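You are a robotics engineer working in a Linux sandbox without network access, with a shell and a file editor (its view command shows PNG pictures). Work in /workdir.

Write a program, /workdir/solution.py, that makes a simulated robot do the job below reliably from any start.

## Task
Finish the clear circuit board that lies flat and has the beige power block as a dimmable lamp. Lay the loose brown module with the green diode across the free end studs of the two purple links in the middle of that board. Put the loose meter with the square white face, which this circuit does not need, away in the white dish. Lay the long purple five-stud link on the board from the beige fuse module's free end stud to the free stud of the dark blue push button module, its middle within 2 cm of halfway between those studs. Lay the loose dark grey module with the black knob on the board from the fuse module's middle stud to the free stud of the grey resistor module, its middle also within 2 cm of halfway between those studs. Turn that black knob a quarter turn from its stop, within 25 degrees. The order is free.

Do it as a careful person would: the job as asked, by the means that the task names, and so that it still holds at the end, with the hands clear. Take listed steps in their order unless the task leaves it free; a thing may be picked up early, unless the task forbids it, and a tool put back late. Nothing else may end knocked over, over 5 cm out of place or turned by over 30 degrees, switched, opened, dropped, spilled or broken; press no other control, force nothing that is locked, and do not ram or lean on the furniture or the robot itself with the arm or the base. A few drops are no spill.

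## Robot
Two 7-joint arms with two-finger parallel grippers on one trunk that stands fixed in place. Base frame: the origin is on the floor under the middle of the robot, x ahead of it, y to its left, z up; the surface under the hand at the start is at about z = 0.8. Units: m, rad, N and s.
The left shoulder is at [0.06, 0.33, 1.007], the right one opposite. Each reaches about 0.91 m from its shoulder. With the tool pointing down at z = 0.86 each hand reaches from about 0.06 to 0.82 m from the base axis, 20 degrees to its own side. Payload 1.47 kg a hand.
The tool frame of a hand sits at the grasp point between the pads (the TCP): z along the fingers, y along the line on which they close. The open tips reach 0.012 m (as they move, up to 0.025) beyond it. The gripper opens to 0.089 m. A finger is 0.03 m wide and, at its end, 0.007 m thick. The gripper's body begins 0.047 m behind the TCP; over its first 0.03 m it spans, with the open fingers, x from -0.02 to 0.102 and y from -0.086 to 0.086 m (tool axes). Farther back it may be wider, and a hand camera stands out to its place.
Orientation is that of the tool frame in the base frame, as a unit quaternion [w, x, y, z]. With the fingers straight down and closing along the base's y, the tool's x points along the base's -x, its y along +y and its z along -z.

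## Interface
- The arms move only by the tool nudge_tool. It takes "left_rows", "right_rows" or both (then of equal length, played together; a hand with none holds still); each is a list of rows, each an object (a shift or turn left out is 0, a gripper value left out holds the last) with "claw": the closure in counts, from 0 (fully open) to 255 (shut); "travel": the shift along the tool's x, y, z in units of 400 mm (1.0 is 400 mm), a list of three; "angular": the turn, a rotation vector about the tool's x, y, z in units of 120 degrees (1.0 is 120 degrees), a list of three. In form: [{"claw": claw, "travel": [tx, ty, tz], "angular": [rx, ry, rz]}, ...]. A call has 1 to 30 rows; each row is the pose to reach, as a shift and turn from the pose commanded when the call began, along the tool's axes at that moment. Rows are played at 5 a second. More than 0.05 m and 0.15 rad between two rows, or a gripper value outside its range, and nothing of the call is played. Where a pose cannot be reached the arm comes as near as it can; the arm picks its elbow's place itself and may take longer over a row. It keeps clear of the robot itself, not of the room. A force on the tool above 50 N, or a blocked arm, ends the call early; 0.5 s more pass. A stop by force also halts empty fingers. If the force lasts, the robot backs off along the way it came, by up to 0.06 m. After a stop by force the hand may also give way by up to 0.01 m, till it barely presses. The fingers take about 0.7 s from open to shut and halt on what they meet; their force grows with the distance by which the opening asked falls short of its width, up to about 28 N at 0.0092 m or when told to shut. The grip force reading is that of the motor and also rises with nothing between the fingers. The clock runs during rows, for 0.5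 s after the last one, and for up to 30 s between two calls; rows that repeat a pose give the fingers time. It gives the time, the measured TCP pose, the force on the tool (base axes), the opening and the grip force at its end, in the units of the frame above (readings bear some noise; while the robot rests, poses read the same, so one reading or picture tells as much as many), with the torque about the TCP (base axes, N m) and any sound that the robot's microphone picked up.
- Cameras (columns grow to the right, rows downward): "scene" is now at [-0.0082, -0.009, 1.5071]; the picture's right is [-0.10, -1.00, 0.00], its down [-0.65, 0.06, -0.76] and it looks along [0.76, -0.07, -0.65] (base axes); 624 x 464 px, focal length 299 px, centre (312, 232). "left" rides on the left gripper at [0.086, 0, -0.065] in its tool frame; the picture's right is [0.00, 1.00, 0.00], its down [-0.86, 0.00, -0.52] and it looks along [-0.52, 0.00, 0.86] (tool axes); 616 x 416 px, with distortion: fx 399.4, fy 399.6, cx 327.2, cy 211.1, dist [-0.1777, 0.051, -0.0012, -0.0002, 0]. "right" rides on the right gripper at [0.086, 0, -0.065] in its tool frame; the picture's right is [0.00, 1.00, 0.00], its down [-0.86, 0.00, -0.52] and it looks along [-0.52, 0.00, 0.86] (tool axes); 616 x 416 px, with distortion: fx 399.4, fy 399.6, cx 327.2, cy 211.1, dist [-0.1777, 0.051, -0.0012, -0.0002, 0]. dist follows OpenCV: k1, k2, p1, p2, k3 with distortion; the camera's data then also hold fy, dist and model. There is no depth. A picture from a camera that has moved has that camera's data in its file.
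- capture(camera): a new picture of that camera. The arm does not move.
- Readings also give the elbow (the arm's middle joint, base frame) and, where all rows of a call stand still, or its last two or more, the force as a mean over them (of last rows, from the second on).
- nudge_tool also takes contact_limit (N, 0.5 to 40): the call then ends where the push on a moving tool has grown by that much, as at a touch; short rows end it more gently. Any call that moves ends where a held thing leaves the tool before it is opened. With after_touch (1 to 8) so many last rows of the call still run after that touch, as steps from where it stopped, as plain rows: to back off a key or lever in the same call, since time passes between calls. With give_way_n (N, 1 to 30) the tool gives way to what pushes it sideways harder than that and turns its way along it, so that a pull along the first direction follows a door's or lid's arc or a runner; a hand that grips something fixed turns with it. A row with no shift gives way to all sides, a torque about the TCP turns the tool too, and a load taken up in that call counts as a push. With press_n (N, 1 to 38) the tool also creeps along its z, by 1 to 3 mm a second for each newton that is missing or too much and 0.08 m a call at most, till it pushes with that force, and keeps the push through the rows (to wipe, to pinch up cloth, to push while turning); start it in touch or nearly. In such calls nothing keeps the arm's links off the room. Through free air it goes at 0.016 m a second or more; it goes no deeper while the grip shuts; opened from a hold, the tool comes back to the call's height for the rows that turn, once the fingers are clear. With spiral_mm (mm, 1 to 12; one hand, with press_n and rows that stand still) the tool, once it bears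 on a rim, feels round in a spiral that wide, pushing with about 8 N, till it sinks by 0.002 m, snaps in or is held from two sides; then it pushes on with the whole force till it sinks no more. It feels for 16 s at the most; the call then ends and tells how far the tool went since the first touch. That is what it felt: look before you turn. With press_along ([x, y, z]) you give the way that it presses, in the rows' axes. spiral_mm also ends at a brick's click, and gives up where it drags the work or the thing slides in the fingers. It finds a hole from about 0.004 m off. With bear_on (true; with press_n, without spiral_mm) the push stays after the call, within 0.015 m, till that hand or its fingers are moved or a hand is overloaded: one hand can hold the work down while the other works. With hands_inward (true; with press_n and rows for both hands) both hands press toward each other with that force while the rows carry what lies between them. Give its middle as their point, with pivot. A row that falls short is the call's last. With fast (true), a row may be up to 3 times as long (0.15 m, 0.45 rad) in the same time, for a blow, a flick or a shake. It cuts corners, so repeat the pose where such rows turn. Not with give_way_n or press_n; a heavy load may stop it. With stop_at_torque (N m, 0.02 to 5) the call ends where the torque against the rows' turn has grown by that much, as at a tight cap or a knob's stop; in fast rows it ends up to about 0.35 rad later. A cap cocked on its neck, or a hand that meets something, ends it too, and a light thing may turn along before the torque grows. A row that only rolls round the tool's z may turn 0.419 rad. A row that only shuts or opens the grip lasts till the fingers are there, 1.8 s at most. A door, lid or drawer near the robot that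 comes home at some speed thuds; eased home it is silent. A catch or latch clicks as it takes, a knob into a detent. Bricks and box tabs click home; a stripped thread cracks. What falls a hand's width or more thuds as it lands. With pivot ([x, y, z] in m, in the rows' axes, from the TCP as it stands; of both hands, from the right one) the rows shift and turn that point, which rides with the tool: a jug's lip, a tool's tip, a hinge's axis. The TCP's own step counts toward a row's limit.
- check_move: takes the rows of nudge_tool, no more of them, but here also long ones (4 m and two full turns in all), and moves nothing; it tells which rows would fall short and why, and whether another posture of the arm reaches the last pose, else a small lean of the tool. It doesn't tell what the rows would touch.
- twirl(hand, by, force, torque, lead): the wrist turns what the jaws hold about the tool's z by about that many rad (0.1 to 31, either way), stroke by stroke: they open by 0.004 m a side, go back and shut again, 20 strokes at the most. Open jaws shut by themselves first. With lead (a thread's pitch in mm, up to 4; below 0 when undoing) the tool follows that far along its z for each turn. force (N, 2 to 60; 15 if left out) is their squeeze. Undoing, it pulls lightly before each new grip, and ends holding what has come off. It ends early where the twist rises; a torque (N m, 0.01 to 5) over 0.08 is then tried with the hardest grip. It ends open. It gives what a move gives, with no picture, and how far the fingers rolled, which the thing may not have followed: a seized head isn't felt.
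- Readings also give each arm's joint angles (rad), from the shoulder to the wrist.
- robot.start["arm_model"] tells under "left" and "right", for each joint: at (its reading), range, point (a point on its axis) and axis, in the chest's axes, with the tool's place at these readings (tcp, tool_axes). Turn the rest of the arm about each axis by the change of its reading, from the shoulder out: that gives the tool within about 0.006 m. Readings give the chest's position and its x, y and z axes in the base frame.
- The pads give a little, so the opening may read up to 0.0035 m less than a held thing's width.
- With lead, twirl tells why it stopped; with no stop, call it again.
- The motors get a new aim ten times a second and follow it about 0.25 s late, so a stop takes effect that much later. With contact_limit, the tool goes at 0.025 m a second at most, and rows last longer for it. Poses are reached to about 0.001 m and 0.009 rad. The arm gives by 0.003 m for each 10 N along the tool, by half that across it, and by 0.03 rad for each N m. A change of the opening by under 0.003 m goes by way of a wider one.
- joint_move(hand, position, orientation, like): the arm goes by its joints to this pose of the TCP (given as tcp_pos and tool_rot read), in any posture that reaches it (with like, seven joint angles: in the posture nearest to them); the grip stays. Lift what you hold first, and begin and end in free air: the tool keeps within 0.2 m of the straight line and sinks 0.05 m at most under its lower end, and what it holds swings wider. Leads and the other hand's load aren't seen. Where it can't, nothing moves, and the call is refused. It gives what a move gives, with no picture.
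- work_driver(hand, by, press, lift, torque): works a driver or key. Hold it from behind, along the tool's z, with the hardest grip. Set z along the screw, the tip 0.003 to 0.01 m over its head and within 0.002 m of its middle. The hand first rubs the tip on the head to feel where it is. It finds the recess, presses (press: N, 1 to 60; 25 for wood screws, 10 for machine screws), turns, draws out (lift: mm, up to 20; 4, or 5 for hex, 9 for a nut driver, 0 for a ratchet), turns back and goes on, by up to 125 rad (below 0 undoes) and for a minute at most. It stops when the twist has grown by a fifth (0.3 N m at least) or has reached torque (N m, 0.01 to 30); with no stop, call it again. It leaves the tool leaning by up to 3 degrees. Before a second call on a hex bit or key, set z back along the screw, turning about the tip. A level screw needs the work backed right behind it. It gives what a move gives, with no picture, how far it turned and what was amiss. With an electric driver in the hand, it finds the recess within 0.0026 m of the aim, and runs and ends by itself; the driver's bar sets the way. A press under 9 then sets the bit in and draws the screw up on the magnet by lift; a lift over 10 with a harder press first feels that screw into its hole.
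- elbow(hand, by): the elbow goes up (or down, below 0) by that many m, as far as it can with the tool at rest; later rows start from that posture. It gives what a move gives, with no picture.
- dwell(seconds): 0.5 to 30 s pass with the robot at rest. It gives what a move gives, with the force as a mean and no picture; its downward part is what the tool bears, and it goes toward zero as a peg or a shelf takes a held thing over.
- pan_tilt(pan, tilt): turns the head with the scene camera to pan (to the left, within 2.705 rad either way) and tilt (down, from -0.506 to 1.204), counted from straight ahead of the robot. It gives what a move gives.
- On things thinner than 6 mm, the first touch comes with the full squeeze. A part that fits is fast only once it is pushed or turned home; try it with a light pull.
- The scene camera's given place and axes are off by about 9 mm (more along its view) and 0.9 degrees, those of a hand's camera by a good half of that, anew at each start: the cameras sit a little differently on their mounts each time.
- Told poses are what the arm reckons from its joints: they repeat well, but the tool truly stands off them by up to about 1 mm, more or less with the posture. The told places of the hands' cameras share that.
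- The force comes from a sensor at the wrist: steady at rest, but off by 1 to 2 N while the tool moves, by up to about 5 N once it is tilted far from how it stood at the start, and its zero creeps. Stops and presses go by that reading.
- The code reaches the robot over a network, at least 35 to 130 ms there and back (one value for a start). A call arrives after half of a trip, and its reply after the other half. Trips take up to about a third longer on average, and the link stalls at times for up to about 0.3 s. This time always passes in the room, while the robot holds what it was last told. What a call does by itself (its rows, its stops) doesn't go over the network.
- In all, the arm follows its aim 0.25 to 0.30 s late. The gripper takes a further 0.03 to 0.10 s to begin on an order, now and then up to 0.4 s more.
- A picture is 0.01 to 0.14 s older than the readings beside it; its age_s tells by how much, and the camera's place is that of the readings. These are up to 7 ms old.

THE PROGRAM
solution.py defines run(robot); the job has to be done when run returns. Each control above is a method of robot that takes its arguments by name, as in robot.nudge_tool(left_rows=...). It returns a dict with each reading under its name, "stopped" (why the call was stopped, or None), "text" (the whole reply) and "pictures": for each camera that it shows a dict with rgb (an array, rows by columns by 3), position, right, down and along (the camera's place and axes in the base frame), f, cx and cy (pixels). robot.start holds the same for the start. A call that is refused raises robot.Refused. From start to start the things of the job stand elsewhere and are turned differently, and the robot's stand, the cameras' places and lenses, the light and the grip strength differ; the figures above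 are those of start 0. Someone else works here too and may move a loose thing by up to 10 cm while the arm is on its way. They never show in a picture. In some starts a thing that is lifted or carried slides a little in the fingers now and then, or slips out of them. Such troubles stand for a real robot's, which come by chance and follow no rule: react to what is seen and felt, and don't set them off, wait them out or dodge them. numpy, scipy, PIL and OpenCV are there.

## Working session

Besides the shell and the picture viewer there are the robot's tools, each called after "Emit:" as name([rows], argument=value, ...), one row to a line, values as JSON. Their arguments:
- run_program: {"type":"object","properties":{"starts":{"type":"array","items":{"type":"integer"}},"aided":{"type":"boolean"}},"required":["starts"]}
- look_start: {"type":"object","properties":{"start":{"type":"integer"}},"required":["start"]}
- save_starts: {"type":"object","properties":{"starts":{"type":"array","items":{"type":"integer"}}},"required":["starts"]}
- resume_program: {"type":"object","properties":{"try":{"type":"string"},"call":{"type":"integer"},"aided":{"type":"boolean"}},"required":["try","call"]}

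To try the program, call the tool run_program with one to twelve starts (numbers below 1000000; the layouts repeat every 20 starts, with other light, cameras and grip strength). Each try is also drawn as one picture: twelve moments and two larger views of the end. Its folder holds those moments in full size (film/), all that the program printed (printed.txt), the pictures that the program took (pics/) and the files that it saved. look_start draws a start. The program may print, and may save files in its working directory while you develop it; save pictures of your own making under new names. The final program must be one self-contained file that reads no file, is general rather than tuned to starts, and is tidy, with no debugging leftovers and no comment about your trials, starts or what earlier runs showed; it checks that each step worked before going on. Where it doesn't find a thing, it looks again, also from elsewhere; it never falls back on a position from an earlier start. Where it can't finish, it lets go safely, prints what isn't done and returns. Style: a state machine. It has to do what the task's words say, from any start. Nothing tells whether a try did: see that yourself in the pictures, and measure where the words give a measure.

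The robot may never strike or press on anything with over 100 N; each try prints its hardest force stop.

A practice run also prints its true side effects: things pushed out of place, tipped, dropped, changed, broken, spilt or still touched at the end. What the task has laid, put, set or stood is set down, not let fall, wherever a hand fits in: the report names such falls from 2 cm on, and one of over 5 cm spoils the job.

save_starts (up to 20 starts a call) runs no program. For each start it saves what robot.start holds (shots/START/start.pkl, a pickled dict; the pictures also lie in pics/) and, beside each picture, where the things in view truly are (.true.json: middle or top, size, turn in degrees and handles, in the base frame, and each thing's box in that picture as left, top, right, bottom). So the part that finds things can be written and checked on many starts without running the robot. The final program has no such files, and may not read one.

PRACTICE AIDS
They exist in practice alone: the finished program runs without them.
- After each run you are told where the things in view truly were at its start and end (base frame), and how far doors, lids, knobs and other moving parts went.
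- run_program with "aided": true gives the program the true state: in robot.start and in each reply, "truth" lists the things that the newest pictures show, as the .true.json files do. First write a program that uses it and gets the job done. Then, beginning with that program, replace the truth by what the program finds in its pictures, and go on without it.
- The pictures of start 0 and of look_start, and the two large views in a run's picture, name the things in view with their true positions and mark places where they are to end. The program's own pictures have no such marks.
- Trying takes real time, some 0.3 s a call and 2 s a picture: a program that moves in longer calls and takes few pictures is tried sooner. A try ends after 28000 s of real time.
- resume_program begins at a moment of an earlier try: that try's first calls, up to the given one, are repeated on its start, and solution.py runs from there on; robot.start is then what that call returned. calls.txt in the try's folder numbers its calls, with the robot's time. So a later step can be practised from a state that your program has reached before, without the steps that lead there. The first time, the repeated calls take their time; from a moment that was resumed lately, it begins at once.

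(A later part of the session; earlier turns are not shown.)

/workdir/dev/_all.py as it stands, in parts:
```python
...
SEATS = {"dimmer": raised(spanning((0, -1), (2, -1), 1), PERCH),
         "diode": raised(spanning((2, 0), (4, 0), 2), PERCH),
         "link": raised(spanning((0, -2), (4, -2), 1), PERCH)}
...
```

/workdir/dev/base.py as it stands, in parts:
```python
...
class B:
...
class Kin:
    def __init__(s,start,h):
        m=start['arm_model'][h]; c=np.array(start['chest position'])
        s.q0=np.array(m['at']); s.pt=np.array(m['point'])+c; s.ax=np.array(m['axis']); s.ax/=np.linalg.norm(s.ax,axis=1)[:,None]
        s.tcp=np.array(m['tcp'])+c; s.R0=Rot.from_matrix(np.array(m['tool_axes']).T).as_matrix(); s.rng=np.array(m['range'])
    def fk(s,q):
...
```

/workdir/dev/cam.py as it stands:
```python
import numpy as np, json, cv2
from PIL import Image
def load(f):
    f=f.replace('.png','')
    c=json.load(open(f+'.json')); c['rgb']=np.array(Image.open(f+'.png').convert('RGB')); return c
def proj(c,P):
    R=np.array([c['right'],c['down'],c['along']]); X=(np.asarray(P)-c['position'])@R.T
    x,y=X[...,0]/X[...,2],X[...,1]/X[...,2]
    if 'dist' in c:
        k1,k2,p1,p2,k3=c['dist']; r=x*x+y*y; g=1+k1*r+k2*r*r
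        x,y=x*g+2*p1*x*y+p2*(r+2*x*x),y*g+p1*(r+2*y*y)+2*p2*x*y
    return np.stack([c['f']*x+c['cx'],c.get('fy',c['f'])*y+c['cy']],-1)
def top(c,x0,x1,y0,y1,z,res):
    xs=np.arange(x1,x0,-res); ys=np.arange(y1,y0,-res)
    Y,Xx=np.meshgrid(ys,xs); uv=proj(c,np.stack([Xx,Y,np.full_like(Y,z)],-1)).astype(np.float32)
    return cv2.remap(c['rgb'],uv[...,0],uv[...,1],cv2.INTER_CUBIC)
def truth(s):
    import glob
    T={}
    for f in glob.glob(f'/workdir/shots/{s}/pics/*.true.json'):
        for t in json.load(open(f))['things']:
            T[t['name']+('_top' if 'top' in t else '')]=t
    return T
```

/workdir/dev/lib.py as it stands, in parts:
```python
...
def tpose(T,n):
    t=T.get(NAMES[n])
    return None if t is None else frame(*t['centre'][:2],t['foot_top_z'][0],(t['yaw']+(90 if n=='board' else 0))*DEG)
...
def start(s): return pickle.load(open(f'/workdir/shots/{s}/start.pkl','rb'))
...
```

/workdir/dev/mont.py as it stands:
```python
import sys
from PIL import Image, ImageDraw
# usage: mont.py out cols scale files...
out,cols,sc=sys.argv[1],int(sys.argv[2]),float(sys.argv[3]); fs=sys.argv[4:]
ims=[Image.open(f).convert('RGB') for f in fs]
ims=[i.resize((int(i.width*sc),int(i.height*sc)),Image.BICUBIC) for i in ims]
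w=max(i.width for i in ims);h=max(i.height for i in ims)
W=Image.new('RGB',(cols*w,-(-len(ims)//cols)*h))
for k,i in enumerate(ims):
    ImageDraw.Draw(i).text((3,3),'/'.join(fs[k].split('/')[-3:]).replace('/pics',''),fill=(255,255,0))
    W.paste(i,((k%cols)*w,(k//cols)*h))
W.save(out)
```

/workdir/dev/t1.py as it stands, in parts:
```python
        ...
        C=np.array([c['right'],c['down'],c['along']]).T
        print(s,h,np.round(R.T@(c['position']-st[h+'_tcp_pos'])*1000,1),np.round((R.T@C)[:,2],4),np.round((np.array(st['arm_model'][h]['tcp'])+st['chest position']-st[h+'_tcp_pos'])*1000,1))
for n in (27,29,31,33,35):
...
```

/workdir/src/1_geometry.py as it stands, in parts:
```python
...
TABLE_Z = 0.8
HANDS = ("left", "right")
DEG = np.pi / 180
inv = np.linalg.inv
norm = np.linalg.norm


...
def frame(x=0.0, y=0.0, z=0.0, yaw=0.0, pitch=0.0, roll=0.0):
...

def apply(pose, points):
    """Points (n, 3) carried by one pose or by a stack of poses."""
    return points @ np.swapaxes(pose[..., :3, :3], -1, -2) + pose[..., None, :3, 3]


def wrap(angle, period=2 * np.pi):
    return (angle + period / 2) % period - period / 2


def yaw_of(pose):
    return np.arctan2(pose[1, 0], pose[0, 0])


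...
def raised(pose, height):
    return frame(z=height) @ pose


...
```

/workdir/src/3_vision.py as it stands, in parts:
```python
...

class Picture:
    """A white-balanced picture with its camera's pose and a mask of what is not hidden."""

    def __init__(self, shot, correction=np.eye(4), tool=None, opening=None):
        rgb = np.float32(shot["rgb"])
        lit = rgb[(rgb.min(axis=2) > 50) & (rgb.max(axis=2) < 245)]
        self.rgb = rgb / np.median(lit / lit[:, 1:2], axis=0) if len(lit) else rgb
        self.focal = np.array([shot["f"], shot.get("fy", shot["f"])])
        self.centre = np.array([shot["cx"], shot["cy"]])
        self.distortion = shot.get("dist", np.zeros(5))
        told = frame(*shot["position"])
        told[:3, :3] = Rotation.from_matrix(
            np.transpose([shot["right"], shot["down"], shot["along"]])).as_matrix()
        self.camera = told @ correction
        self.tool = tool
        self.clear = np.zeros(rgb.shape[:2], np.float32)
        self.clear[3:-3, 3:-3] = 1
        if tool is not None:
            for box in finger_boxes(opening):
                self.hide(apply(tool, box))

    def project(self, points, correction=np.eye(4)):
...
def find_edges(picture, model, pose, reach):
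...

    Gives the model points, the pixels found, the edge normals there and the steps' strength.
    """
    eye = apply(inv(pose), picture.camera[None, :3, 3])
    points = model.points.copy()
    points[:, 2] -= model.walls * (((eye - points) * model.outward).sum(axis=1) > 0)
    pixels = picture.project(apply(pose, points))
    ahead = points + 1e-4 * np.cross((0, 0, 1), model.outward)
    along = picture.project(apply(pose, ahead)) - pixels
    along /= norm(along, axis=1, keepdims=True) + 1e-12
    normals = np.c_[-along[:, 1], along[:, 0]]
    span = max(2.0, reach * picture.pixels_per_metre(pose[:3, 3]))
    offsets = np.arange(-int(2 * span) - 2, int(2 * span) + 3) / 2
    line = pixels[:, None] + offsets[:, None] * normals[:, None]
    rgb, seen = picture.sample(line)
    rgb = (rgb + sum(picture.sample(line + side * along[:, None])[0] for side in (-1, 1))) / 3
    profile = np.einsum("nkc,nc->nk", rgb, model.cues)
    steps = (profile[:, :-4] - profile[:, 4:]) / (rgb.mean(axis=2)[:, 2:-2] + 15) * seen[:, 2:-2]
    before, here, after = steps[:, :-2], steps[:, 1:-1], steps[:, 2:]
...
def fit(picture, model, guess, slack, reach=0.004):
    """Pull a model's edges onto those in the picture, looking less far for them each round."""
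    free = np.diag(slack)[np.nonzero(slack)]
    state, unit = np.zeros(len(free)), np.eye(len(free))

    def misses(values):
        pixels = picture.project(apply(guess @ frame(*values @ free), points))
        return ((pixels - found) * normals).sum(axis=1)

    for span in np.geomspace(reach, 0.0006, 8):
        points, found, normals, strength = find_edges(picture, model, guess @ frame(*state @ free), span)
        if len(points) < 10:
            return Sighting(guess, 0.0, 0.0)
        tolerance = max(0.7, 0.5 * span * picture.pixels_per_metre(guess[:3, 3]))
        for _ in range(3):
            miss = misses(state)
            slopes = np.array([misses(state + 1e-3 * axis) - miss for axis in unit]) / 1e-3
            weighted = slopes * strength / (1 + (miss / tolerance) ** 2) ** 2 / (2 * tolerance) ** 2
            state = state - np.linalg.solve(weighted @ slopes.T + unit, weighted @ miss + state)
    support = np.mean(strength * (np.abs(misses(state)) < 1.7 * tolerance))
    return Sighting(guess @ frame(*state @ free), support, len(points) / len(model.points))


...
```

View /workdir/dev/a.png

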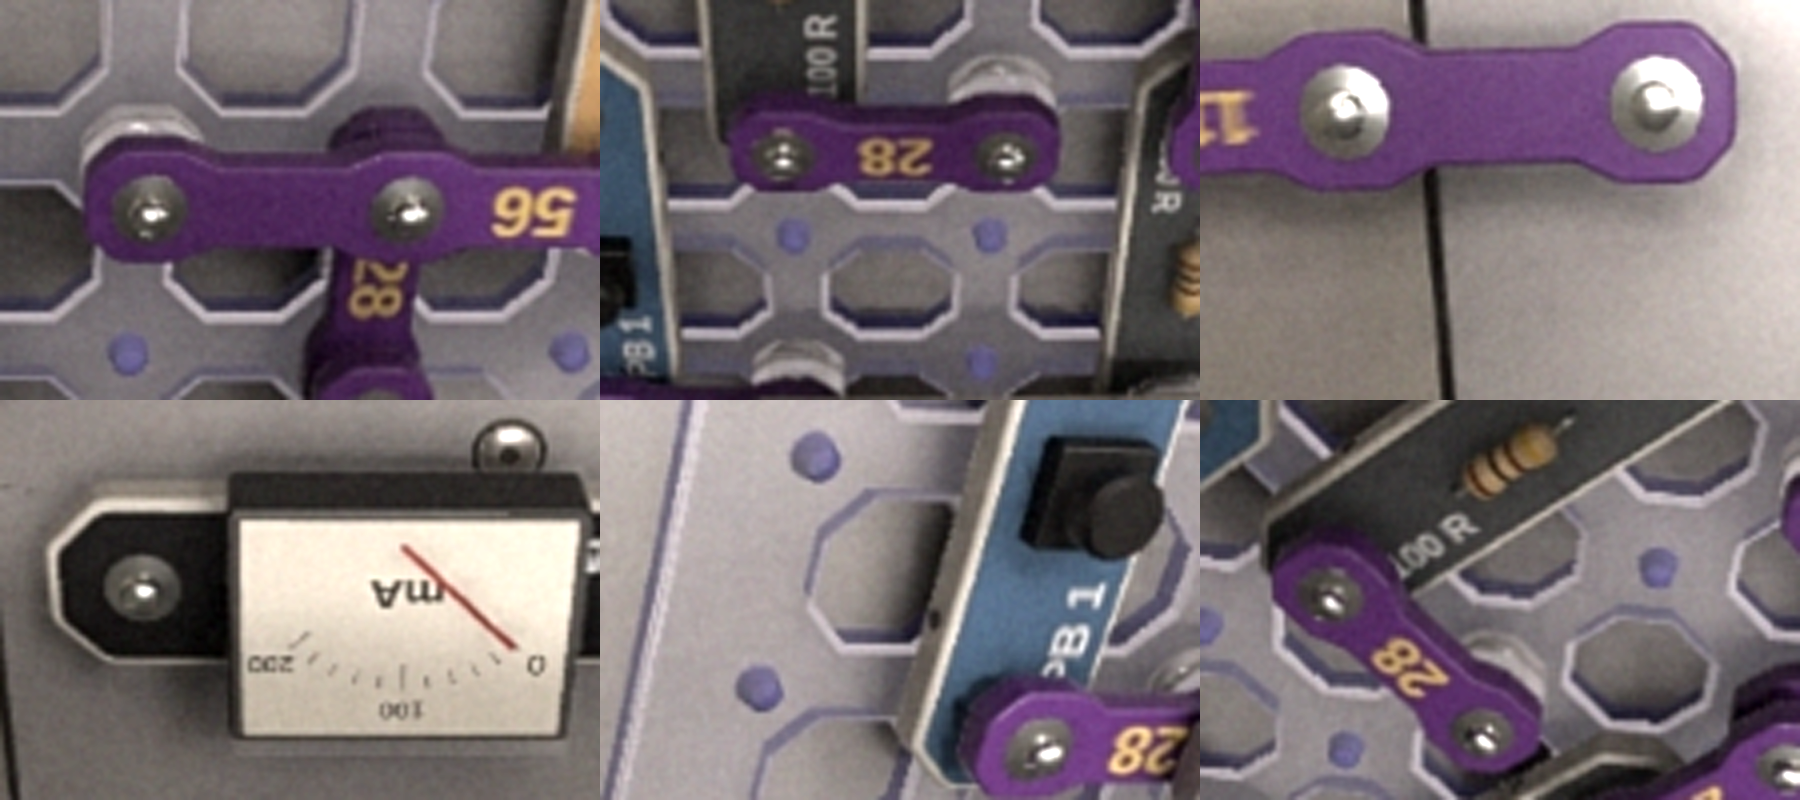

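View /workdir/dev/b.png

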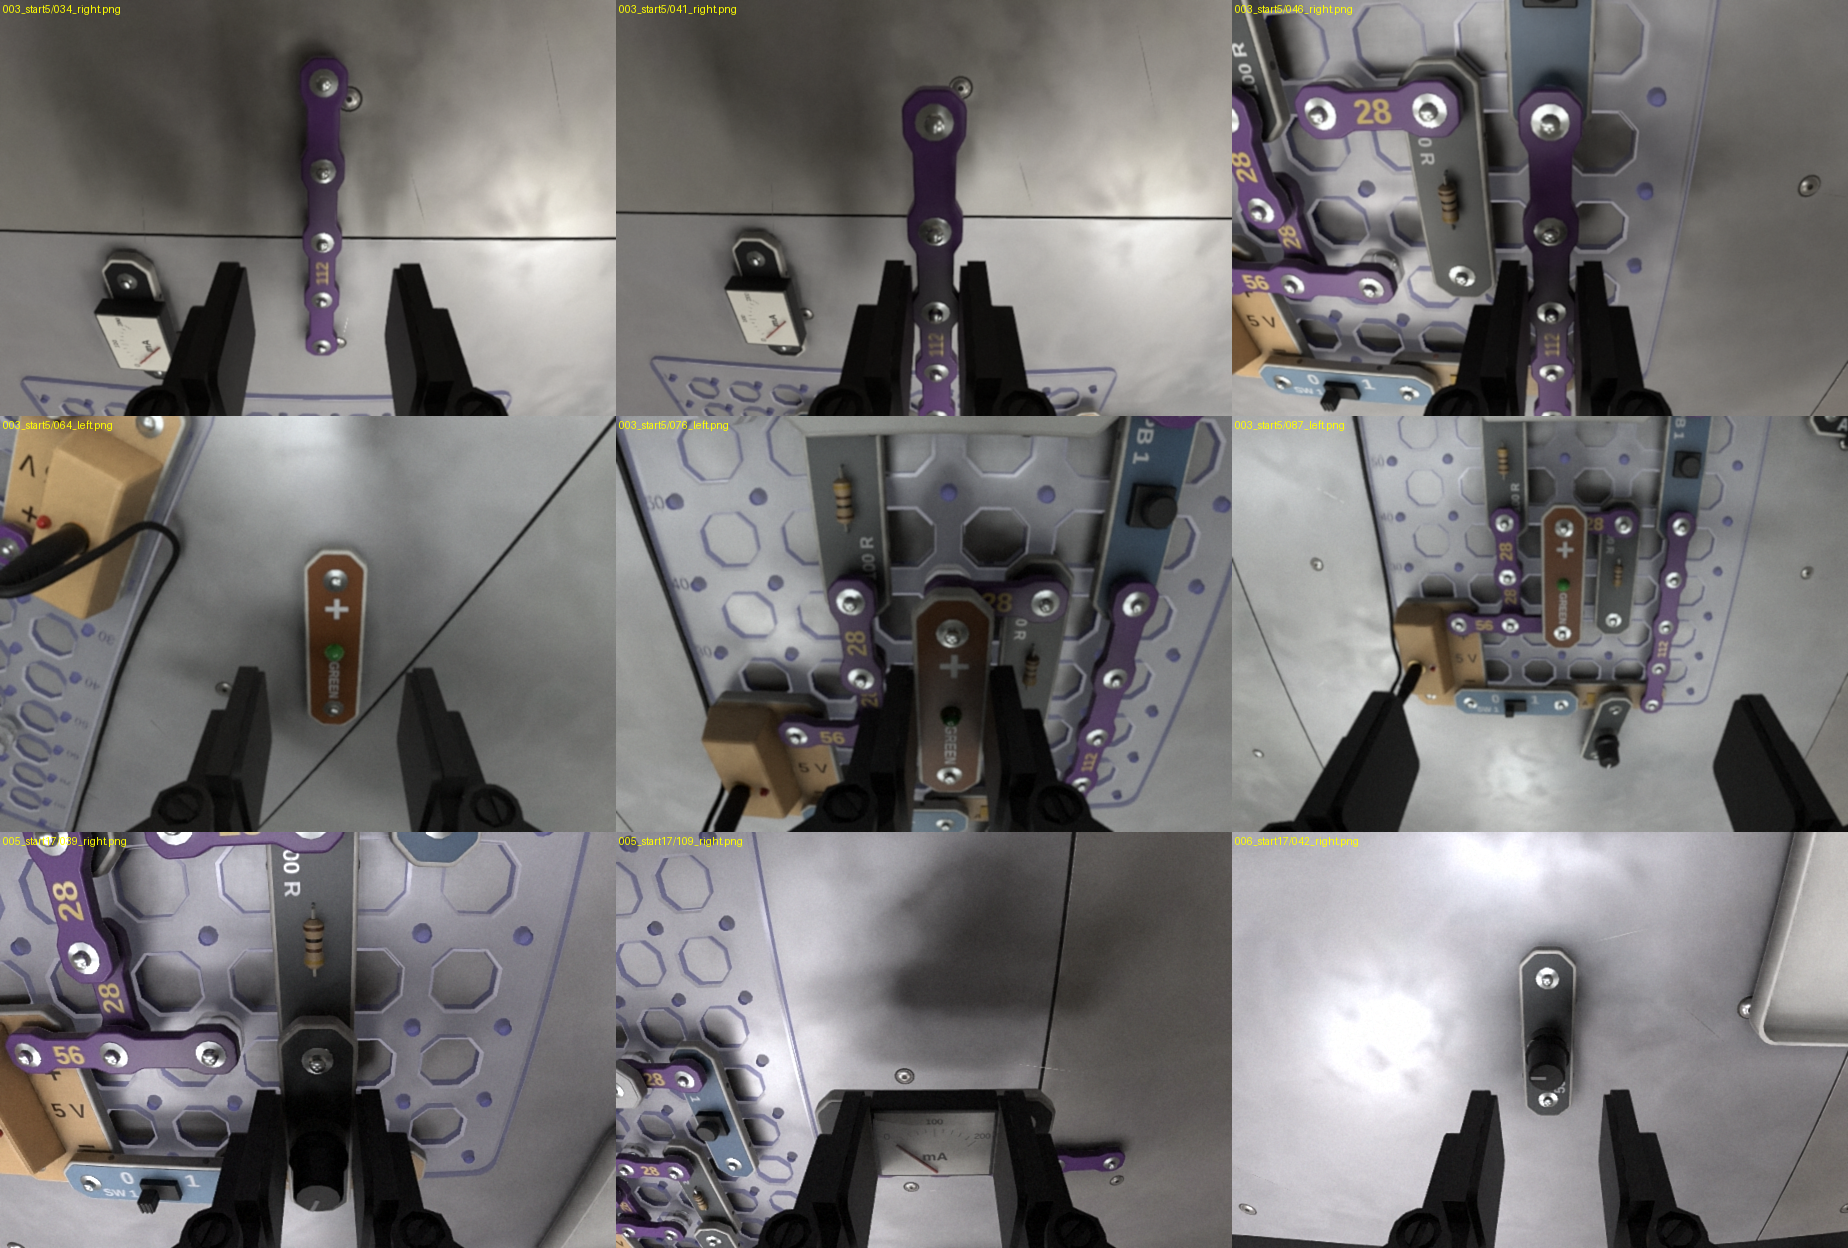

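```bash
cd /workdir && grep -n "stopped\|Refused" runs/00[2345]*/printed.txt | cut -c1-520 | head -12; grep -h "^jm" runs/00*/printed.txt | cut -c1-260; grep -B1 joint_move runs/003_start5/calls.txt
```

```text
runs/002_start0/printed.txt:24:dict_keys(['stopped', 'text', 't', 'left_tcp_pos', 'left_tool_rot', 'left_contact_force', 'left_wrist_torque', 'left_width', 'left_gripper_force', 'left_joint angles', 'left_elbow', 'right_tcp_pos', 'right_tool_rot', 'right_contact_force', 'right_wrist_torque', 'right_width', 'right_gripper_force', 'right_joint angles', 'right_elbow', "left joints allow a turn about the tool's z of", 'chest position', 'chest axes', 'head pan, tilt', 'truth', 'pictures'])
runs/002_start0/printed.txt:27:dict_keys(['stopped', 'text', 'taken', 'truth', 'pictures'])
runs/002_start0/printed.txt:34:t=16.9 go right [ 0.686 -0.26   0.885] err [39.8 42.2 -4.6] rot 0.5 w 0.0887 gf 0.1 F [-0.1, -0.3, 0.0] T [0.04, -0.02, 0.02] q [-0.384, 1.468, 1.791, 0.998, -1.607, 1.817, -2.527] el [0.348, -0.391, 1.048] stop stopped in row 3 (right hand): the arm was blocked (upper arm on something outside); the commanded pose is now the measured one pics []
runs/002_start0/printed.txt:35:t=17.9 go right [ 0.5186 -0.11    0.8695] err [183.  -92.6   9.1] rot 17.6 w 0.0887 gf 0.0 F [0.2, -0.3, 0.3] T [0.04, 0.02, 0.01] q [-0.414, 1.471, 1.791, 1.089, -1.56, 1.847, -2.456] el [0.3461, -0.4, 1.0468] stop stopped in row 3 (right hand): the arm was blocked (upper arm on something outside); the commanded pose is now the measured one pics []
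runs/002_start0/printed.txt:36:t=19.6 go right [ 0.47   -0.1146  0.8574] err [229.2 -72.8  20.1] rot 92.1 w 0.0887 gf 0.0 F [0.1, -0.3, -0.1] T [0.04, 0.03, 0.01] q [-0.389, 1.466, 1.778, 1.086, -1.552, 1.84, -2.45] el [0.3479, -0.3929, 1.048] stop stopped in row 2 (right hand): the arm was blocked (upper arm on something outside); the commanded pose is now the measured one pics []
runs/002_start0/printed.txt:43:t=29.9 go right [ 0.4  -0.22  1.  ] err [ 289.8   48.3 -121.2] rot 2.9 w 0.0887 gf 0.0 F [0.3, -0.4, 0.2] T [0.05, 0.04, 0.0] q [-0.389, 1.459, 1.77, 1.126, -1.531, 1.834, -2.412] el [0.3481, -0.392, 1.0499] stop stopped in row 2 (right hand): the arm was blocked (upper arm on something outside); the commanded pose is now the measured one pics []
runs/003_start5/printed.txt:16:t=17.1 go right [ 0.55   -0.029   0.8345] err [ 0.2  0.7 10.3] rot 0.4 w 0.0027 gf 24.2 F [0.2, -0.2, 0.1] T [0.0, 0.02, 0.01] q [0.574, 0.482, -0.028, 1.756, 0.024, 0.902, 0.538] el [0.2139, -0.2319, 1.2421] stop stopped in row 4 (right hand): the force on the tool changed by as much as was asked; the commanded pose now lies on the row's line, as far along as the tool got pics []
runs/003_start5/printed.txt:38:stopped in row 4 (right hand): the force on the tool changed by as much as was asked; the commanded pose now lies on the row's line, as far along as the tool got
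runs/003_start5/printed.txt:84:t=38.8 go right [ 0.578  -0.057   0.8345] err [0.4 0.7 4. ] rot 0.5 w 0.014 gf 27.8 F [0.3, -0.1, 0.3] T [0.03, 0.01, 0.01] q [0.262, 0.545, 0.265, 1.696, -0.168, 0.929, 0.597] el [0.2451, -0.2659, 1.231] stop stopped in row 6 (right hand): the force on the tool changed by as much as was asked; the commanded pose now lies on the row's line, as far along as the tool got pics []
runs/003_start5/printed.txt:106:stopped in row 6 (right hand): the force on the tool changed by as much as was asked; the commanded pose now lies on the row's line, as far along as the tool got
runs/003_start5/printed.txt:153:t=63.8 go left [ 0.606  -0.001   0.8415] err [0.9 0.3 4.8] rot 0.5 w 0.0208 gf 27.7 F [0.1, 0.1, 0.9] T [-0.03, -0.01, 0.0] q [0.764, 0.721, -0.305, 1.395, 0.225, 1.063, 0.428] el [0.2381, 0.1818, 1.194] stop stopped in row 6 (left hand): the force on the tool changed by as much as was asked; the commanded pose now lies on the row's line, as far along as the tool got pics []
runs/003_start5/printed.txt:175:stopped in row 6 (left hand): the force on the tool changed by as much as was asked; the commanded pose now lies on the row's line, as far along as the tool got
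jm [ 0.644 -0.011  0.     2.195 -0.     0.957  0.644] 9.17298327695177e-06 6.1 [0.752, -0.012, -0.11, 2.196, -0.003, 0.956, 0.646] [0.4203, -0.0604, 0.9201] None t: 6.1
jm [0.226 0.367 0.    1.7   0.    1.075 1.796] 1.1440550356118997e-05 26.0 [0.236, 0.368, -0.014, 1.696, 0.009, 1.079, 1.792] [0.6139, -0.2036, 0.9204] None t: 26.0
jm [ 0.309  0.236  0.     1.885 -0.     1.021 -2.291] 2.5002516578678194e-06 49.4 [0.312, 0.237, -0.002, 1.881, -0.003, 1.025, -2.288] [0.5635, 0.1689, 0.92] None t: 49.4
jm [ 0.644 -0.011  0.     2.195  0.     0.957  0.644] 1e-05 6.6 [0.667, -0.012, -0.023, 2.196, -0.002, 0.956, 0.644] [0.4196, -0.0599, 0.9199] None
jm [ 0.642 -0.013  0.     2.198  0.     0.957  1.864] 0.0001 23.5 [0.642, -0.016, 0.0, 2.199, -0.003, 0.956, 1.869] [0.4196, -0.0612, 0.9206] None
jm [0.272 0.706 0.    1.17  0.    1.265 1.842] 0.0 88.2 [0.276, 0.712, -0.009, 1.162, 0.01, 1.271, 1.84] [0.6923, -0.1543, 0.9193] None
jm [ 0.644 -0.011  0.     2.195  0.     0.957  0.644] 1e-05 6.6 [0.667, -0.01, -0.023, 2.196, -0.002, 0.956, 0.648] [0.4202, -0.0603, 0.9201] None
jm [0.272 0.706 0.    1.17  0.    1.265 1.842] 0.0 57.9 [0.284, 0.703, -0.021, 1.175, 0.012, 1.26, 1.841] [0.6921, -0.154, 0.9202] None
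2 1.9 s capture
3 6.1 s joint_move
--
27 23.8 s capture
28 26.0 s joint_move
--
53 47.4 s capture
54 49.4 s joint_move
```

```bash
cd /workdir/dev && python3 t2.py > /dev/null; ls ../runs/004_start5 ../runs/004_start5/film; python3 mont.py b.png 2 1 ../runs/005_start17/film/$(ls ../runs/005_start17/film | tail -1) ../runs/005_start17/film/$(ls ../runs/005_start17/film | tail -2 | head -1) ../shots/1/pics/000_scene.png ../shots/13/pics/000_scene.png
```

```text
../runs/004_start5:
calls.txt
film
film.png
pics
printed.txt
solution.py

../runs/004_start5/film:
00_0s.png
01_6s.png
02_12s.png
03_17s.png
04_22s.png
05_27s.png
06_41s.png
07_47s.png
08_52s.png
09_60s.png
10_66s.png
11_67s.png
```

View /workdir/dev/a.png

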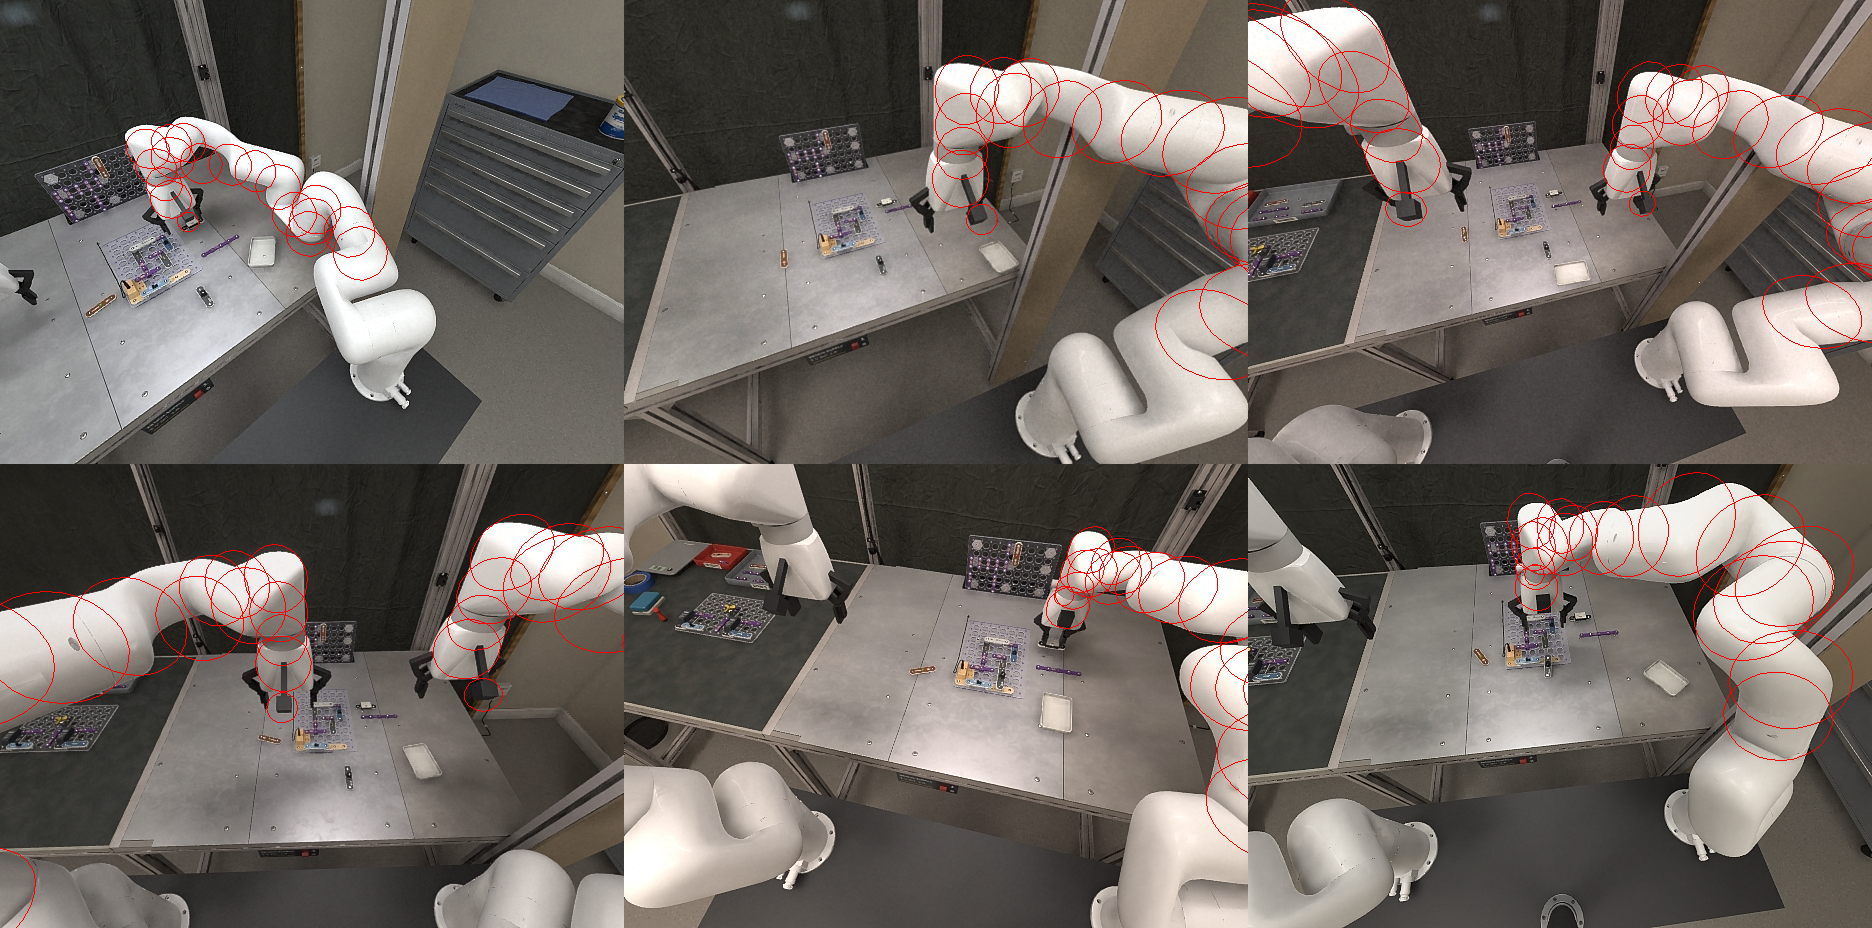

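```bash
cd /workdir && cat > src/4_arm.py <<'EOF'
# ---------------------------------------------------------------- the arms

SWIVELS = DEG * np.array([0, 15, 30, 45, 60, 75, 90])   # how far the elbow may lean inward
LANE = 0.35            # the room to the sides isn't surveyed, so the arms keep within this if they can
LANE_START = 0.15
NECK_RADIUS = 0.11


class Arm:
    """Kinematics of one arm, its bulk as a chain of balls, and the choice of its posture."""

    def __init__(self, start, hand):
        model = start["arm_model"][hand]
        chest = pose_from(start["chest position"], start["chest axes"])
        self.side = 1 if hand == "left" else -1
        self.reference = np.array(model["at"])
        self.points = apply(chest, np.array(model["point"]))
        self.axes = unit(np.array(model["axis"])) @ chest[:3, :3].T
        self.tool = chest @ pose_from(model["tcp"], model["tool_axes"])
        self.shoulder = self.points[1]
        self.low, self.high = np.transpose(model["range"]) + [[0.1], [-0.1]]
        self.low[[3, 5]] = 0.7, 0.35      # short of a straight elbow and a straight wrist
        self.span = norm(np.diff(self.points, axis=0), axis=1).sum()

    def forward(self, angles):
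        """Tool poses, joint points and joint axes for rows of joint angles."""
        link = np.tile(np.eye(4), (len(angles), 1, 1))
        step = link.copy()
        points, axes = [], []
        for point, axis, change in zip(self.points, self.axes, (angles - self.reference).T):
            points.append(link[:, :3, :3] @ point + link[:, :3, 3])
            axes.append(link[:, :3, :3] @ axis)
            step[:, :3, :3] = Rotation.from_rotvec(np.outer(change, axis)).as_matrix()
            step[:, :3, 3] = point - step[:, :3, :3] @ point
            link = link @ step
        return link @ self.tool, np.stack(points, axis=1), np.stack(axes, axis=1)

    def balls(self, angles):
        """Centres and radii of balls that cover the arm and the hand."""
        tools, points, axes = self.forward(angles)
        shoulder, upper, elbow, wrist, flange = (points[:, k] for k in (1, 2, 3, 5, 6))
        bulge, forearm, knuckle = -axes[:, 3], -self.side * axes[:, 4], -axes[:, 5]
        chain = [(0.4 * shoulder + 0.6 * upper, 0.055), (elbow, 0.055), (elbow + 0.085 * bulge, 0.055),
                 ((elbow + wrist) / 2 - 0.125 * forearm + 0.07 * bulge, 0.055),
                 (wrist - 0.24 * forearm + 0.03 * bulge, 0.055), (wrist - 0.18 * forearm, 0.05),
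                 (wrist - 0.12 * forearm, 0.05), (wrist - 0.06 * forearm - 0.025 * knuckle, 0.045),
                 (wrist - 0.03 * knuckle, 0.045), (wrist + 0.04 * knuckle, 0.045),
                 ((wrist + flange) / 2 - 0.045 * tools[:, :3, 2] + 0.04 * knuckle, 0.045)]
        hand = np.array([(0, 0, -0.25, 0.045), (0, 0, -0.18, 0.045), (0, 0, -0.11, 0.05),
                         (0.086, 0, -0.075, 0.025), (0, -0.05, -0.06, 0.03), (0, 0.05, -0.06, 0.03)])
        centres, radii = zip(*chain)
        return (np.concatenate([np.stack(centres, axis=1), apply(tools, hand[:, :3])], axis=1),
                np.r_[radii, hand[:, 3]])

    def solve(self, goals, swivels, seed):
        """Joint angles for each goal and swivel of the elbow, and whether they reach the goal."""
        inward = self.side * unit(np.cross(goals[:, :3, 3] - self.shoulder, UP))
        lean = np.outer(np.cos(swivels), UP) + np.sin(swivels)[:, None] * inward
        angles = np.tile(np.array(seed, float), (len(goals), 1))
        busy = np.arange(len(goals))
        for _ in range(25):
            tools, points, axes = self.forward(angles[busy])
            turn = Rotation.from_matrix(goals[busy, :3, :3] @ tools[:, :3, :3].swapaxes(1, 2))
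            miss = np.c_[goals[busy, :3, 3] - tools[:, :3, 3], 0.3 * turn.as_rotvec(),
                         -0.3 * (axes[:, 3] * lean[busy]).sum(axis=1)]
            swing = np.cross(axes, axes[:, 3:4]) @ lean[busy, :, None] * (np.arange(7) < 3)[:, None]
            slopes = np.concatenate(
                [np.cross(axes, tools[:, None, :3, 3] - points), 0.3 * axes, 0.3 * swing], axis=2)
            step = np.linalg.solve(slopes @ slopes.swapaxes(1, 2) + 1e-4 * np.eye(7),
                                   slopes @ miss[..., None])[..., 0]
            angles[busy] += step / np.maximum(1, np.abs(step).max(axis=1, keepdims=True) / 0.4)
            busy = busy[norm(miss, axis=1) > 3e-4]
            if not len(busy):
                break
        angles[:, 6] = wrap(angles[:, 6])
        return angles, ~np.isin(np.arange(len(goals)), busy)

    def strain(self, angles, others):
        """How much postures stick out of the lane; infinite where they are not allowed."""
        centres, radii = self.balls(angles)
        room = [(norm(centres[:, :, None] - others[0], axis=-1) - others[1]).min(axis=2) - 0.025,
                norm(centres[..., :2], axis=-1) - NECK_RADIUS, centres[..., 2] - TABLE_Z - 0.01]
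        allowed = ((np.min(room, axis=0) > radii).all(axis=1)
                   & ((angles > self.low) & (angles < self.high)).all(axis=1))
        excess = np.minimum(self.side * centres[..., 1] - LANE, centres[..., 0] - LANE_START) + radii
        return np.where(allowed, norm(np.maximum(excess, 0), axis=1) / 0.05, np.inf)

    def postures(self, goals, others, previous=None):
        """The best joint angles for each goal and their cost; near the previous ones, if given."""
        angles = np.zeros((len(goals), len(SWIVELS), 7))
        costs = np.full(angles.shape[:2], np.inf)
        near = norm(goals[:, :3, 3] - 0.25 * goals[:, :3, 2] - self.shoulder, axis=1) < 0.725
        if near.any():
            swivels = np.tile(SWIVELS, near.sum())
            seed = (0.3, 0.5, 0, 1.6, 0, 1.1, 0) if previous is None else previous
            found, reached = self.solve(np.repeat(goals[near], len(SWIVELS), axis=0), swivels, seed)
            cost = np.where(reached, self.strain(found, others), np.inf) + 0.1 * swivels
            if previous is not None:
                jump = np.abs(found - previous)
                cost += np.where(jump.max(axis=1) < 2, 0.2 * (jump[:, :6] ** 2).sum(axis=1), np.inf)
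            angles[near], costs[near] = found.reshape(-1, len(SWIVELS), 7), cost.reshape(near.sum(), -1)
        best = np.arange(len(goals)), costs.argmin(axis=1)
        return angles[best], costs[best]


EOF
sed -i '/self.span = /d' src/4_arm.py
python3 - <<'EOF'
s=open('/workdir/src/1_geometry.py').read()
s=s.replace('''def apply(pose''','''def pose_from(position, axes):
    pose = frame(*position)
    pose[:3, :3] = Rotation.from_matrix(np.transpose(axes)).as_matrix()
    return pose


def unit(vectors):
    return vectors / (norm(vectors, axis=-1, keepdims=True) + 1e-12)


def apply(pose''')
s=s.replace("DEG = np.pi / 180\n","DEG = np.pi / 180\nUP = np.array([0.0, 0.0, 1.0])\nFINGERS_DOWN = np.diag([1.0, -1.0, -1.0, 1.0])\n")
open('/workdir/src/1_geometry.py','w').write(s)
s=open('/workdir/src/3_vision.py').read()
s=s.replace('''        told = frame(*shot["position"])
        told[:3, :3] = Rotation.from_matrix(
            np.transpose([shot["right"], shot["down"], shot["along"]])).as_matrix()
        self.camera = told @ correction
''','''        self.camera = camera_pose(shot) @ correction
''').replace('''class Picture:''','''def camera_pose(shot):
    return pose_from(shot["position"], [shot["right"], shot["down"], shot["along"]])


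class Picture:''')
s=s.replace("state, unit = np.zeros","state, identity = np.zeros").replace("for axis in unit]","for axis in identity]").replace("slopes.T + unit,","slopes.T + identity,")
s=s.replace('''    along = picture.project(apply(pose, ahead)) - pixels
    along /= norm(along, axis=1, keepdims=True) + 1e-12
''','''    along = unit(picture.project(apply(pose, ahead)) - pixels)
''')
open('/workdir/src/3_vision.py','w').write(s)
EOF
cat >> dev/lib.py <<'EOF'
def post_gap(arm,q,b):
    c,r=arm.balls(np.atleast_2d(q))
    dx=np.maximum(np.abs(c[...,0]-(b[0]-.405))-.02,0); dy=np.maximum(np.abs(c[...,1]-(b[1]-.535))-.1,0)
    return (np.hypot(dx,dy)-r).min(axis=1)
EOF
cat > dev/t6.py <<'EOF'
from lib import *
print([k for k in truth(1)])
for s in range(20):
    st=start(s); T=truth(s); B=tpose(T,'board'); b=B[:2,3]
    A=Arm(st,'right'); L=Arm(st,'left')
    far=(np.array([[0,5,0.]]),np.array([.1]))
    ql,_=L.postures(np.array([frame(.36,.3,1.05)@FINGERS_DOWN]),far); c,r=L.balls(ql); oth=(c[0],r)
    G={'park':frame(.36,-.22,1.05)}
    for n in('dimmer','link','meter','dish'):
        p=tpose(T,n)
        if p is None: continue
        G[n]=frame(p[0,3],p[1,3],.83,wrap(yaw_of(p)+(np.pi/2 if n=='meter' else 0)-.5,np.pi)+.5,-.5*(n=='meter' and p[0,3]>.75))
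    G['seat']=raised(B@SEATS['link'],.027)
    t0=time.time(); q,cost=A.postures(np.array(list(G.values()))@FINGERS_DOWN,oth); dt=time.time()-t0
    q0=np.array(st['right_joint angles']); path=q0+(q[0]-q0)*np.linspace(0,1,20)[:,None]
    g=post_gap(A,q,b); ax=A.forward(q)[2][:,3,2]
    print(s,f'start {post_gap(A,q0,b)[0]*100:.1f} way {post_gap(A,path,b).min()*100:.1f}',' | '.join(f'{n} {np.degrees(np.arcsin(-a)):.0f}d c{c:.1f} g{x*100:.1f}' for n,a,c,x in zip(G,ax,cost,g)),f'{dt:.2f}s')
print(np.round(q,2),np.round(ql,2))
EOF
cd dev && python3 t6.py
```

```text
['green diode module', 'middle diode gap_top', 'meter module', 'weighing dish_top', 'five-stud link', 'flat circuit board', 'speed control module', 'speed knob', 'power plug', 'slide switch', 'slide switch module', 'power block', 'three-stud link', 'fuse module', 'two-stud link', 'clear spacer']
0 start 5.0 way 2.2 park 15d c0.0 g17.5 | dimmer 15d c0.0 g17.4 | link 45d c0.1 g19.4 | meter 45d c0.1 g16.1 | dish 60d c1.1 g17.0 | seat 15d c0.0 g14.9 0.01s
1 start 3.4 way -1.5 park 15d c0.0 g18.2 | dimmer 15d c0.0 g13.6 | link 30d c0.1 g17.5 | meter 30d c0.1 g17.7 | seat 15d c0.0 g14.8 0.01s
2 start 1.7 way -2.8 park 15d c0.0 g17.6 | dimmer 30d c0.1 g23.4 | link 30d c0.1 g17.1 | meter 30d c0.1 g15.9 | dish 30d c0.1 g24.9 | seat 15d c0.0 g15.1 0.01s
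3 start 4.4 way 0.8 park 15d c0.0 g17.5 | dimmer 15d c0.0 g17.4 | link 30d c0.1 g15.5 | meter 45d c0.1 g16.1 | dish 15d c0.0 g19.7 | seat 15d c0.0 g14.9 0.01s
4 start 11.8 way 10.4 park 15d c0.0 g18.3 | dimmer 15d c0.0 g19.8 | link 0d cinf g21.5 | meter 30d c0.1 g14.5 | dish 73d c7.4 g1.5 | seat 30d c0.1 g16.0 0.01s
5 start 4.1 way -2.0 park 15d c0.0 g12.6 | dimmer 15d c0.0 g12.1 | link 30d c0.1 g13.1 | meter 30d c0.1 g12.3 | dish 30d c3.0 g6.9 | seat 15d c0.0 g11.8 0.01s
6 start 7.5 way 4.8 park 15d c0.0 g7.8 | dimmer 15d c0.0 g12.1 | link 30d c0.1 g5.1 | meter 15d c0.0 g4.9 | dish 74d c3.1 g9.9 | seat 0d c0.0 g5.2 0.01s
7 start 12.5 way 11.5 park 15d c0.0 g23.2 | dimmer 15d c0.0 g23.1 | link -0d cinf g7.1 | meter 45d c0.1 g21.8 | dish 45d c0.6 g19.2 | seat 30d c0.1 g20.4 0.01s
8 start 6.4 way 6.4 park 15d c0.0 g17.6 | dimmer 30d c0.1 g23.4 | link 30d c0.1 g15.9 | meter 30d c0.1 g15.9 | dish 15d c0.0 g14.4 | seat 15d c0.0 g15.1 0.01s
9 start 7.0 way 1.7 park 15d c0.0 g12.5 | dimmer 15d c0.0 g13.9 | link 30d c0.1 g12.5 | meter 30d c0.1 g9.1 | dish 30d c0.1 g12.6 | seat 15d c0.0 g11.6 0.01s
10 start 2.0 way -2.8 park 15d c0.0 g17.6 | dimmer 30d c0.1 g23.3 | link 45d c0.1 g21.9 | meter 30d c0.1 g15.9 | dish 30d c0.1 g21.7 | seat 15d c0.0 g15.0 0.01s
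11 start 8.9 way 7.0 park 15d c0.0 g17.8 | dimmer 15d c0.0 g18.7 | link 60d c0.1 g17.7 | meter 30d c0.1 g17.0 | dish 30d c0.9 g10.5 | seat 15d c0.0 g14.5 0.01s
12 start 6.7 way 6.7 park 15d c0.0 g22.5 | dimmer 30d c0.1 g28.5 | link 74d c0.1 g30.1 | meter 45d c0.1 g20.0 | dish 73d c5.1 g12.5 | seat 30d c0.1 g24.0 0.01s
13 start 5.1 way -0.2 park 15d c0.0 g18.2 | dimmer 15d c0.0 g13.6 | link 30d c0.1 g18.2 | meter 30d c0.1 g17.7 | seat 15d c0.0 g14.8 0.01s
14 start 11.1 way 6.5 park 15d c0.0 g12.8 | dimmer 15d c0.0 g15.3 | link 45d c0.1 g10.7 | meter 30d c0.1 g13.3 | dish 30d c0.1 g15.1 | seat 15d c0.0 g11.1 0.01s
15 start 9.0 way 7.8 park 15d c0.0 g7.8 | dimmer 15d c0.0 g12.1 | link 30d c0.1 g5.2 | meter 15d c0.0 g4.9 | dish 60d c1.5 g6.8 | seat -0d c0.0 g5.2 0.01s
16 start 3.6 way -1.2 park 15d c0.0 g12.7 | dimmer 15d c0.0 g12.1 | link 30d c0.1 g12.3 | meter 30d c0.1 g12.3 | dish 15d c0.0 g13.1 | seat 15d c0.0 g11.8 0.01s
17 start 3.9 way 3.9 park 15d c0.0 g12.7 | dimmer 15d c0.0 g12.1 | link 30d c0.1 g13.2 | meter 30d c0.1 g12.3 | dish 30d c0.1 g16.8 | seat 15d c0.0 g11.8 0.01s
18 start 1.8 way 1.8 park 15d c0.0 g17.6 | dimmer 30d c0.1 g23.4 | link 30d c0.1 g15.6 | meter 30d c0.1 g15.9 | dish 73d c8.1 g8.2 | seat 15d c0.0 g15.1 0.01s
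19 start 3.4 way 3.4 park 15d c0.0 g12.6 | dimmer 15d c0.0 g12.1 | link 30d c0.1 g13.6 | meter 30d c0.1 g12.3 | dish 30d c0.1 g14.8 | seat 15d c0.0 g11.8 0.01s
[[-0.25 -0.62  0.45  2.3   0.26  1.42  0.08]
 [ 1.69  0.3  -1.06  2.28  0.39  0.75  0.36]
 [ 0.95  0.73 -0.85  1.69  0.63  1.02 -1.69]
 [ 0.71  0.91 -0.69  1.28  0.58  1.16 -0.02]
 [ 2.26  0.55 -1.89  2.65  0.74  0.83  0.4 ]
 [ 0.9   0.58 -0.49  1.7   0.32  0.95  0.28]] [[-0.47 -0.68  0.41  2.34  0.26  1.45 -0.18]]
```

```bash
cd /workdir && cat > dev/t7.py <<'EOF'
from lib import *
far=(np.array([[0,5,0.]]),np.array([.1]))
TG=[(.36,-.22,1.05),(.36,-.1,1.05),(.3,-.1,1.05),(.36,0,1.05),(.45,-.1,1.0),(.45,0,1.0),(.3,-.15,.95),(.36,-.1,.95),None]
for s in range(20):
    st=start(s); T=truth(s); B=tpose(T,'board'); b=B[:2,3]
    A=Arm(st,'right'); q0=np.array(st['right_joint angles']); o=f'{s} {post_gap(A,q0,b)[0]*100:.1f} |'
    for t in TG:
        t=t or (min(b[0]-.06,.68),b[1],.93)
        q,cost=A.postures(np.array([frame(*t)@FINGERS_DOWN]),far)
        path=q0+(q[0]-q0)*np.linspace(0,1,20)[:,None]
        o+=f' {post_gap(A,path,b).min()*100:5.1f}'
    print(o,q0,np.round(st['right_tcp_pos'],2),np.round(st['left_tcp_pos'],2))
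EOF
cd dev && python3 t7.py
```

```text
0 5.0 |   2.2   3.0   5.0   2.1   2.8   4.2   5.0   3.1   5.0 [ 1.335 -0.691 -0.712  2.028 -0.433  1.665 -2.435] [ 0.39 -0.25  1.11] [0.38 0.09 1.15]
1 3.4 |  -1.5  -0.8   3.4  -1.7  -1.4   0.2   3.4  -0.7   1.7 [ 0.817 -0.572 -0.421  2.014 -0.223  1.656 -2.704] [ 0.37 -0.27  1.14] [0.39 0.04 1.1 ]
2 1.7 |  -2.8  -1.9   1.7  -3.0  -2.1   0.2   1.7  -1.8   1.7 [ 1.274 -0.803 -0.628  1.986 -0.452  1.826 -2.457] [ 0.36 -0.29  1.15] [0.4  0.54 1.08]
3 4.4 |   0.8   1.8   4.4   1.1   1.6   3.9   4.4   2.1   4.4 [ 1.248 -0.838 -0.689  2.204 -0.494  1.637 -2.428] [ 0.37 -0.28  1.08] [0.37 0.12 1.17]
4 11.8 |  10.4  11.3  11.8  10.7  11.0  11.8  11.8  11.5  11.8 [ 1.33  -0.696 -0.735  2.107 -0.442  1.583 -2.433] [ 0.39 -0.24  1.09] [0.4  0.54 1.07]
5 4.1 |  -2.0  -1.1   4.1  -2.0  -1.6   0.4   4.1  -1.0   3.0 [ 1.176 -0.611 -0.445  1.913 -0.255  1.784 -2.395] [ 0.33 -0.2   1.17] [0.37 0.13 1.14]
6 7.5 |   4.8   6.0   7.5   5.6   5.3   7.5   7.5   6.4   2.7 [ 1.107 -0.581 -0.424  2.035 -0.229  1.646 -2.414] [ 0.34 -0.19  1.13] [0.38 0.11 1.17]
7 12.5 |  11.5  12.5  12.5  11.8  12.4  12.5  12.5  12.5  12.5 [ 1.312 -0.866 -0.656  2.073 -0.496  1.787 -2.41 ] [ 0.36 -0.29  1.12] [0.41 0.52 1.05]
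8 6.4 |   6.4   0.5   6.4  -0.5   0.1   2.3   6.4   0.6   5.3 [ 1.138 -0.726 -0.415  1.967 -0.281  1.845 -2.4  ] [ 0.31 -0.24  1.18] [0.46 0.07 1.15]
9 7.0 |   1.7   2.7   7.0   1.5   2.3   4.6   7.0   2.8   7.0 [ 1.173 -0.707 -0.443  2.007 -0.29   1.782 -2.377] [ 0.32 -0.22  1.16] [0.36 0.14 1.1 ]
10 2.0 |  -2.8  -1.9   2.0  -2.9  -2.1   0.2   2.0  -1.7   2.0 [ 1.204 -0.834 -0.648  2.169 -0.468  1.682 -2.463] [ 0.36 -0.29  1.09] [0.39 0.04 1.05]
11 8.9 |   7.0   7.6   8.9   7.2   7.4   8.7   8.9   7.8   8.9 [ 1.37  -0.616 -0.757  2.033 -0.41   1.581 -2.435] [ 0.41 -0.22  1.1 ] [0.4  0.54 1.09]
12 6.7 |   6.7   4.9   6.7   4.1   4.8   6.5   6.7   5.0   6.7 [ 1.306 -0.75  -0.705  2.096 -0.454  1.653 -2.433] [ 0.38 -0.26  1.1 ] [0.46 0.   1.1 ]
13 5.1 |  -0.2   0.6   5.1  -0.6  -0.0   1.4   5.1   0.6   2.9 [ 0.834 -0.553 -0.253  1.916 -0.136  1.759 -2.555] [ 0.33 -0.21  1.18] [0.39 0.05 1.05]
14 11.1 |   6.5   7.6  11.1   6.7   7.0   9.5  11.1   7.9  10.9 [ 1.178 -0.648 -0.468  2.063 -0.276  1.67  -2.374] [ 0.34 -0.2   1.13] [0.37 0.12 1.13]
15 9.0 |   7.8   6.9   9.0   6.5   6.2   8.4   9.0   7.2   3.4 [ 1.22  -0.499 -0.48   1.859 -0.225  1.728 -2.386] [ 0.35 -0.17  1.17] [0.46 0.66 1.09]
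16 3.6 |  -1.2  -0.5   3.6  -1.4  -1.0   0.8   3.6  -0.4   2.8 [ 0.939 -0.536 -0.492  2.026 -0.244  1.599 -2.641] [ 0.39 -0.25  1.12] [0.38 0.57 1.09]
17 3.9 |   3.9   1.2   3.9   0.8   0.7   1.8   3.9   1.3   2.9 [ 0.873 -0.351 -0.417  2.019 -0.14   1.447 -2.648] [ 0.42 -0.19  1.09] [0.37 0.14 1.08]
18 1.8 |   1.8  -1.9   1.8  -3.1  -2.2   0.2   1.8  -1.9   1.8 [ 1.271 -0.813 -0.623  1.99  -0.452  1.834 -2.456] [ 0.36 -0.29  1.15] [0.39 0.06 1.16]
19 3.4 |   3.4  -1.0   3.4  -1.9  -1.5   0.4   3.4  -0.9   2.8 [ 1.178 -0.583 -0.457  1.97  -0.248  1.7   -2.389] [ 0.34 -0.19  1.15] [0.37 0.13 1.11]
```

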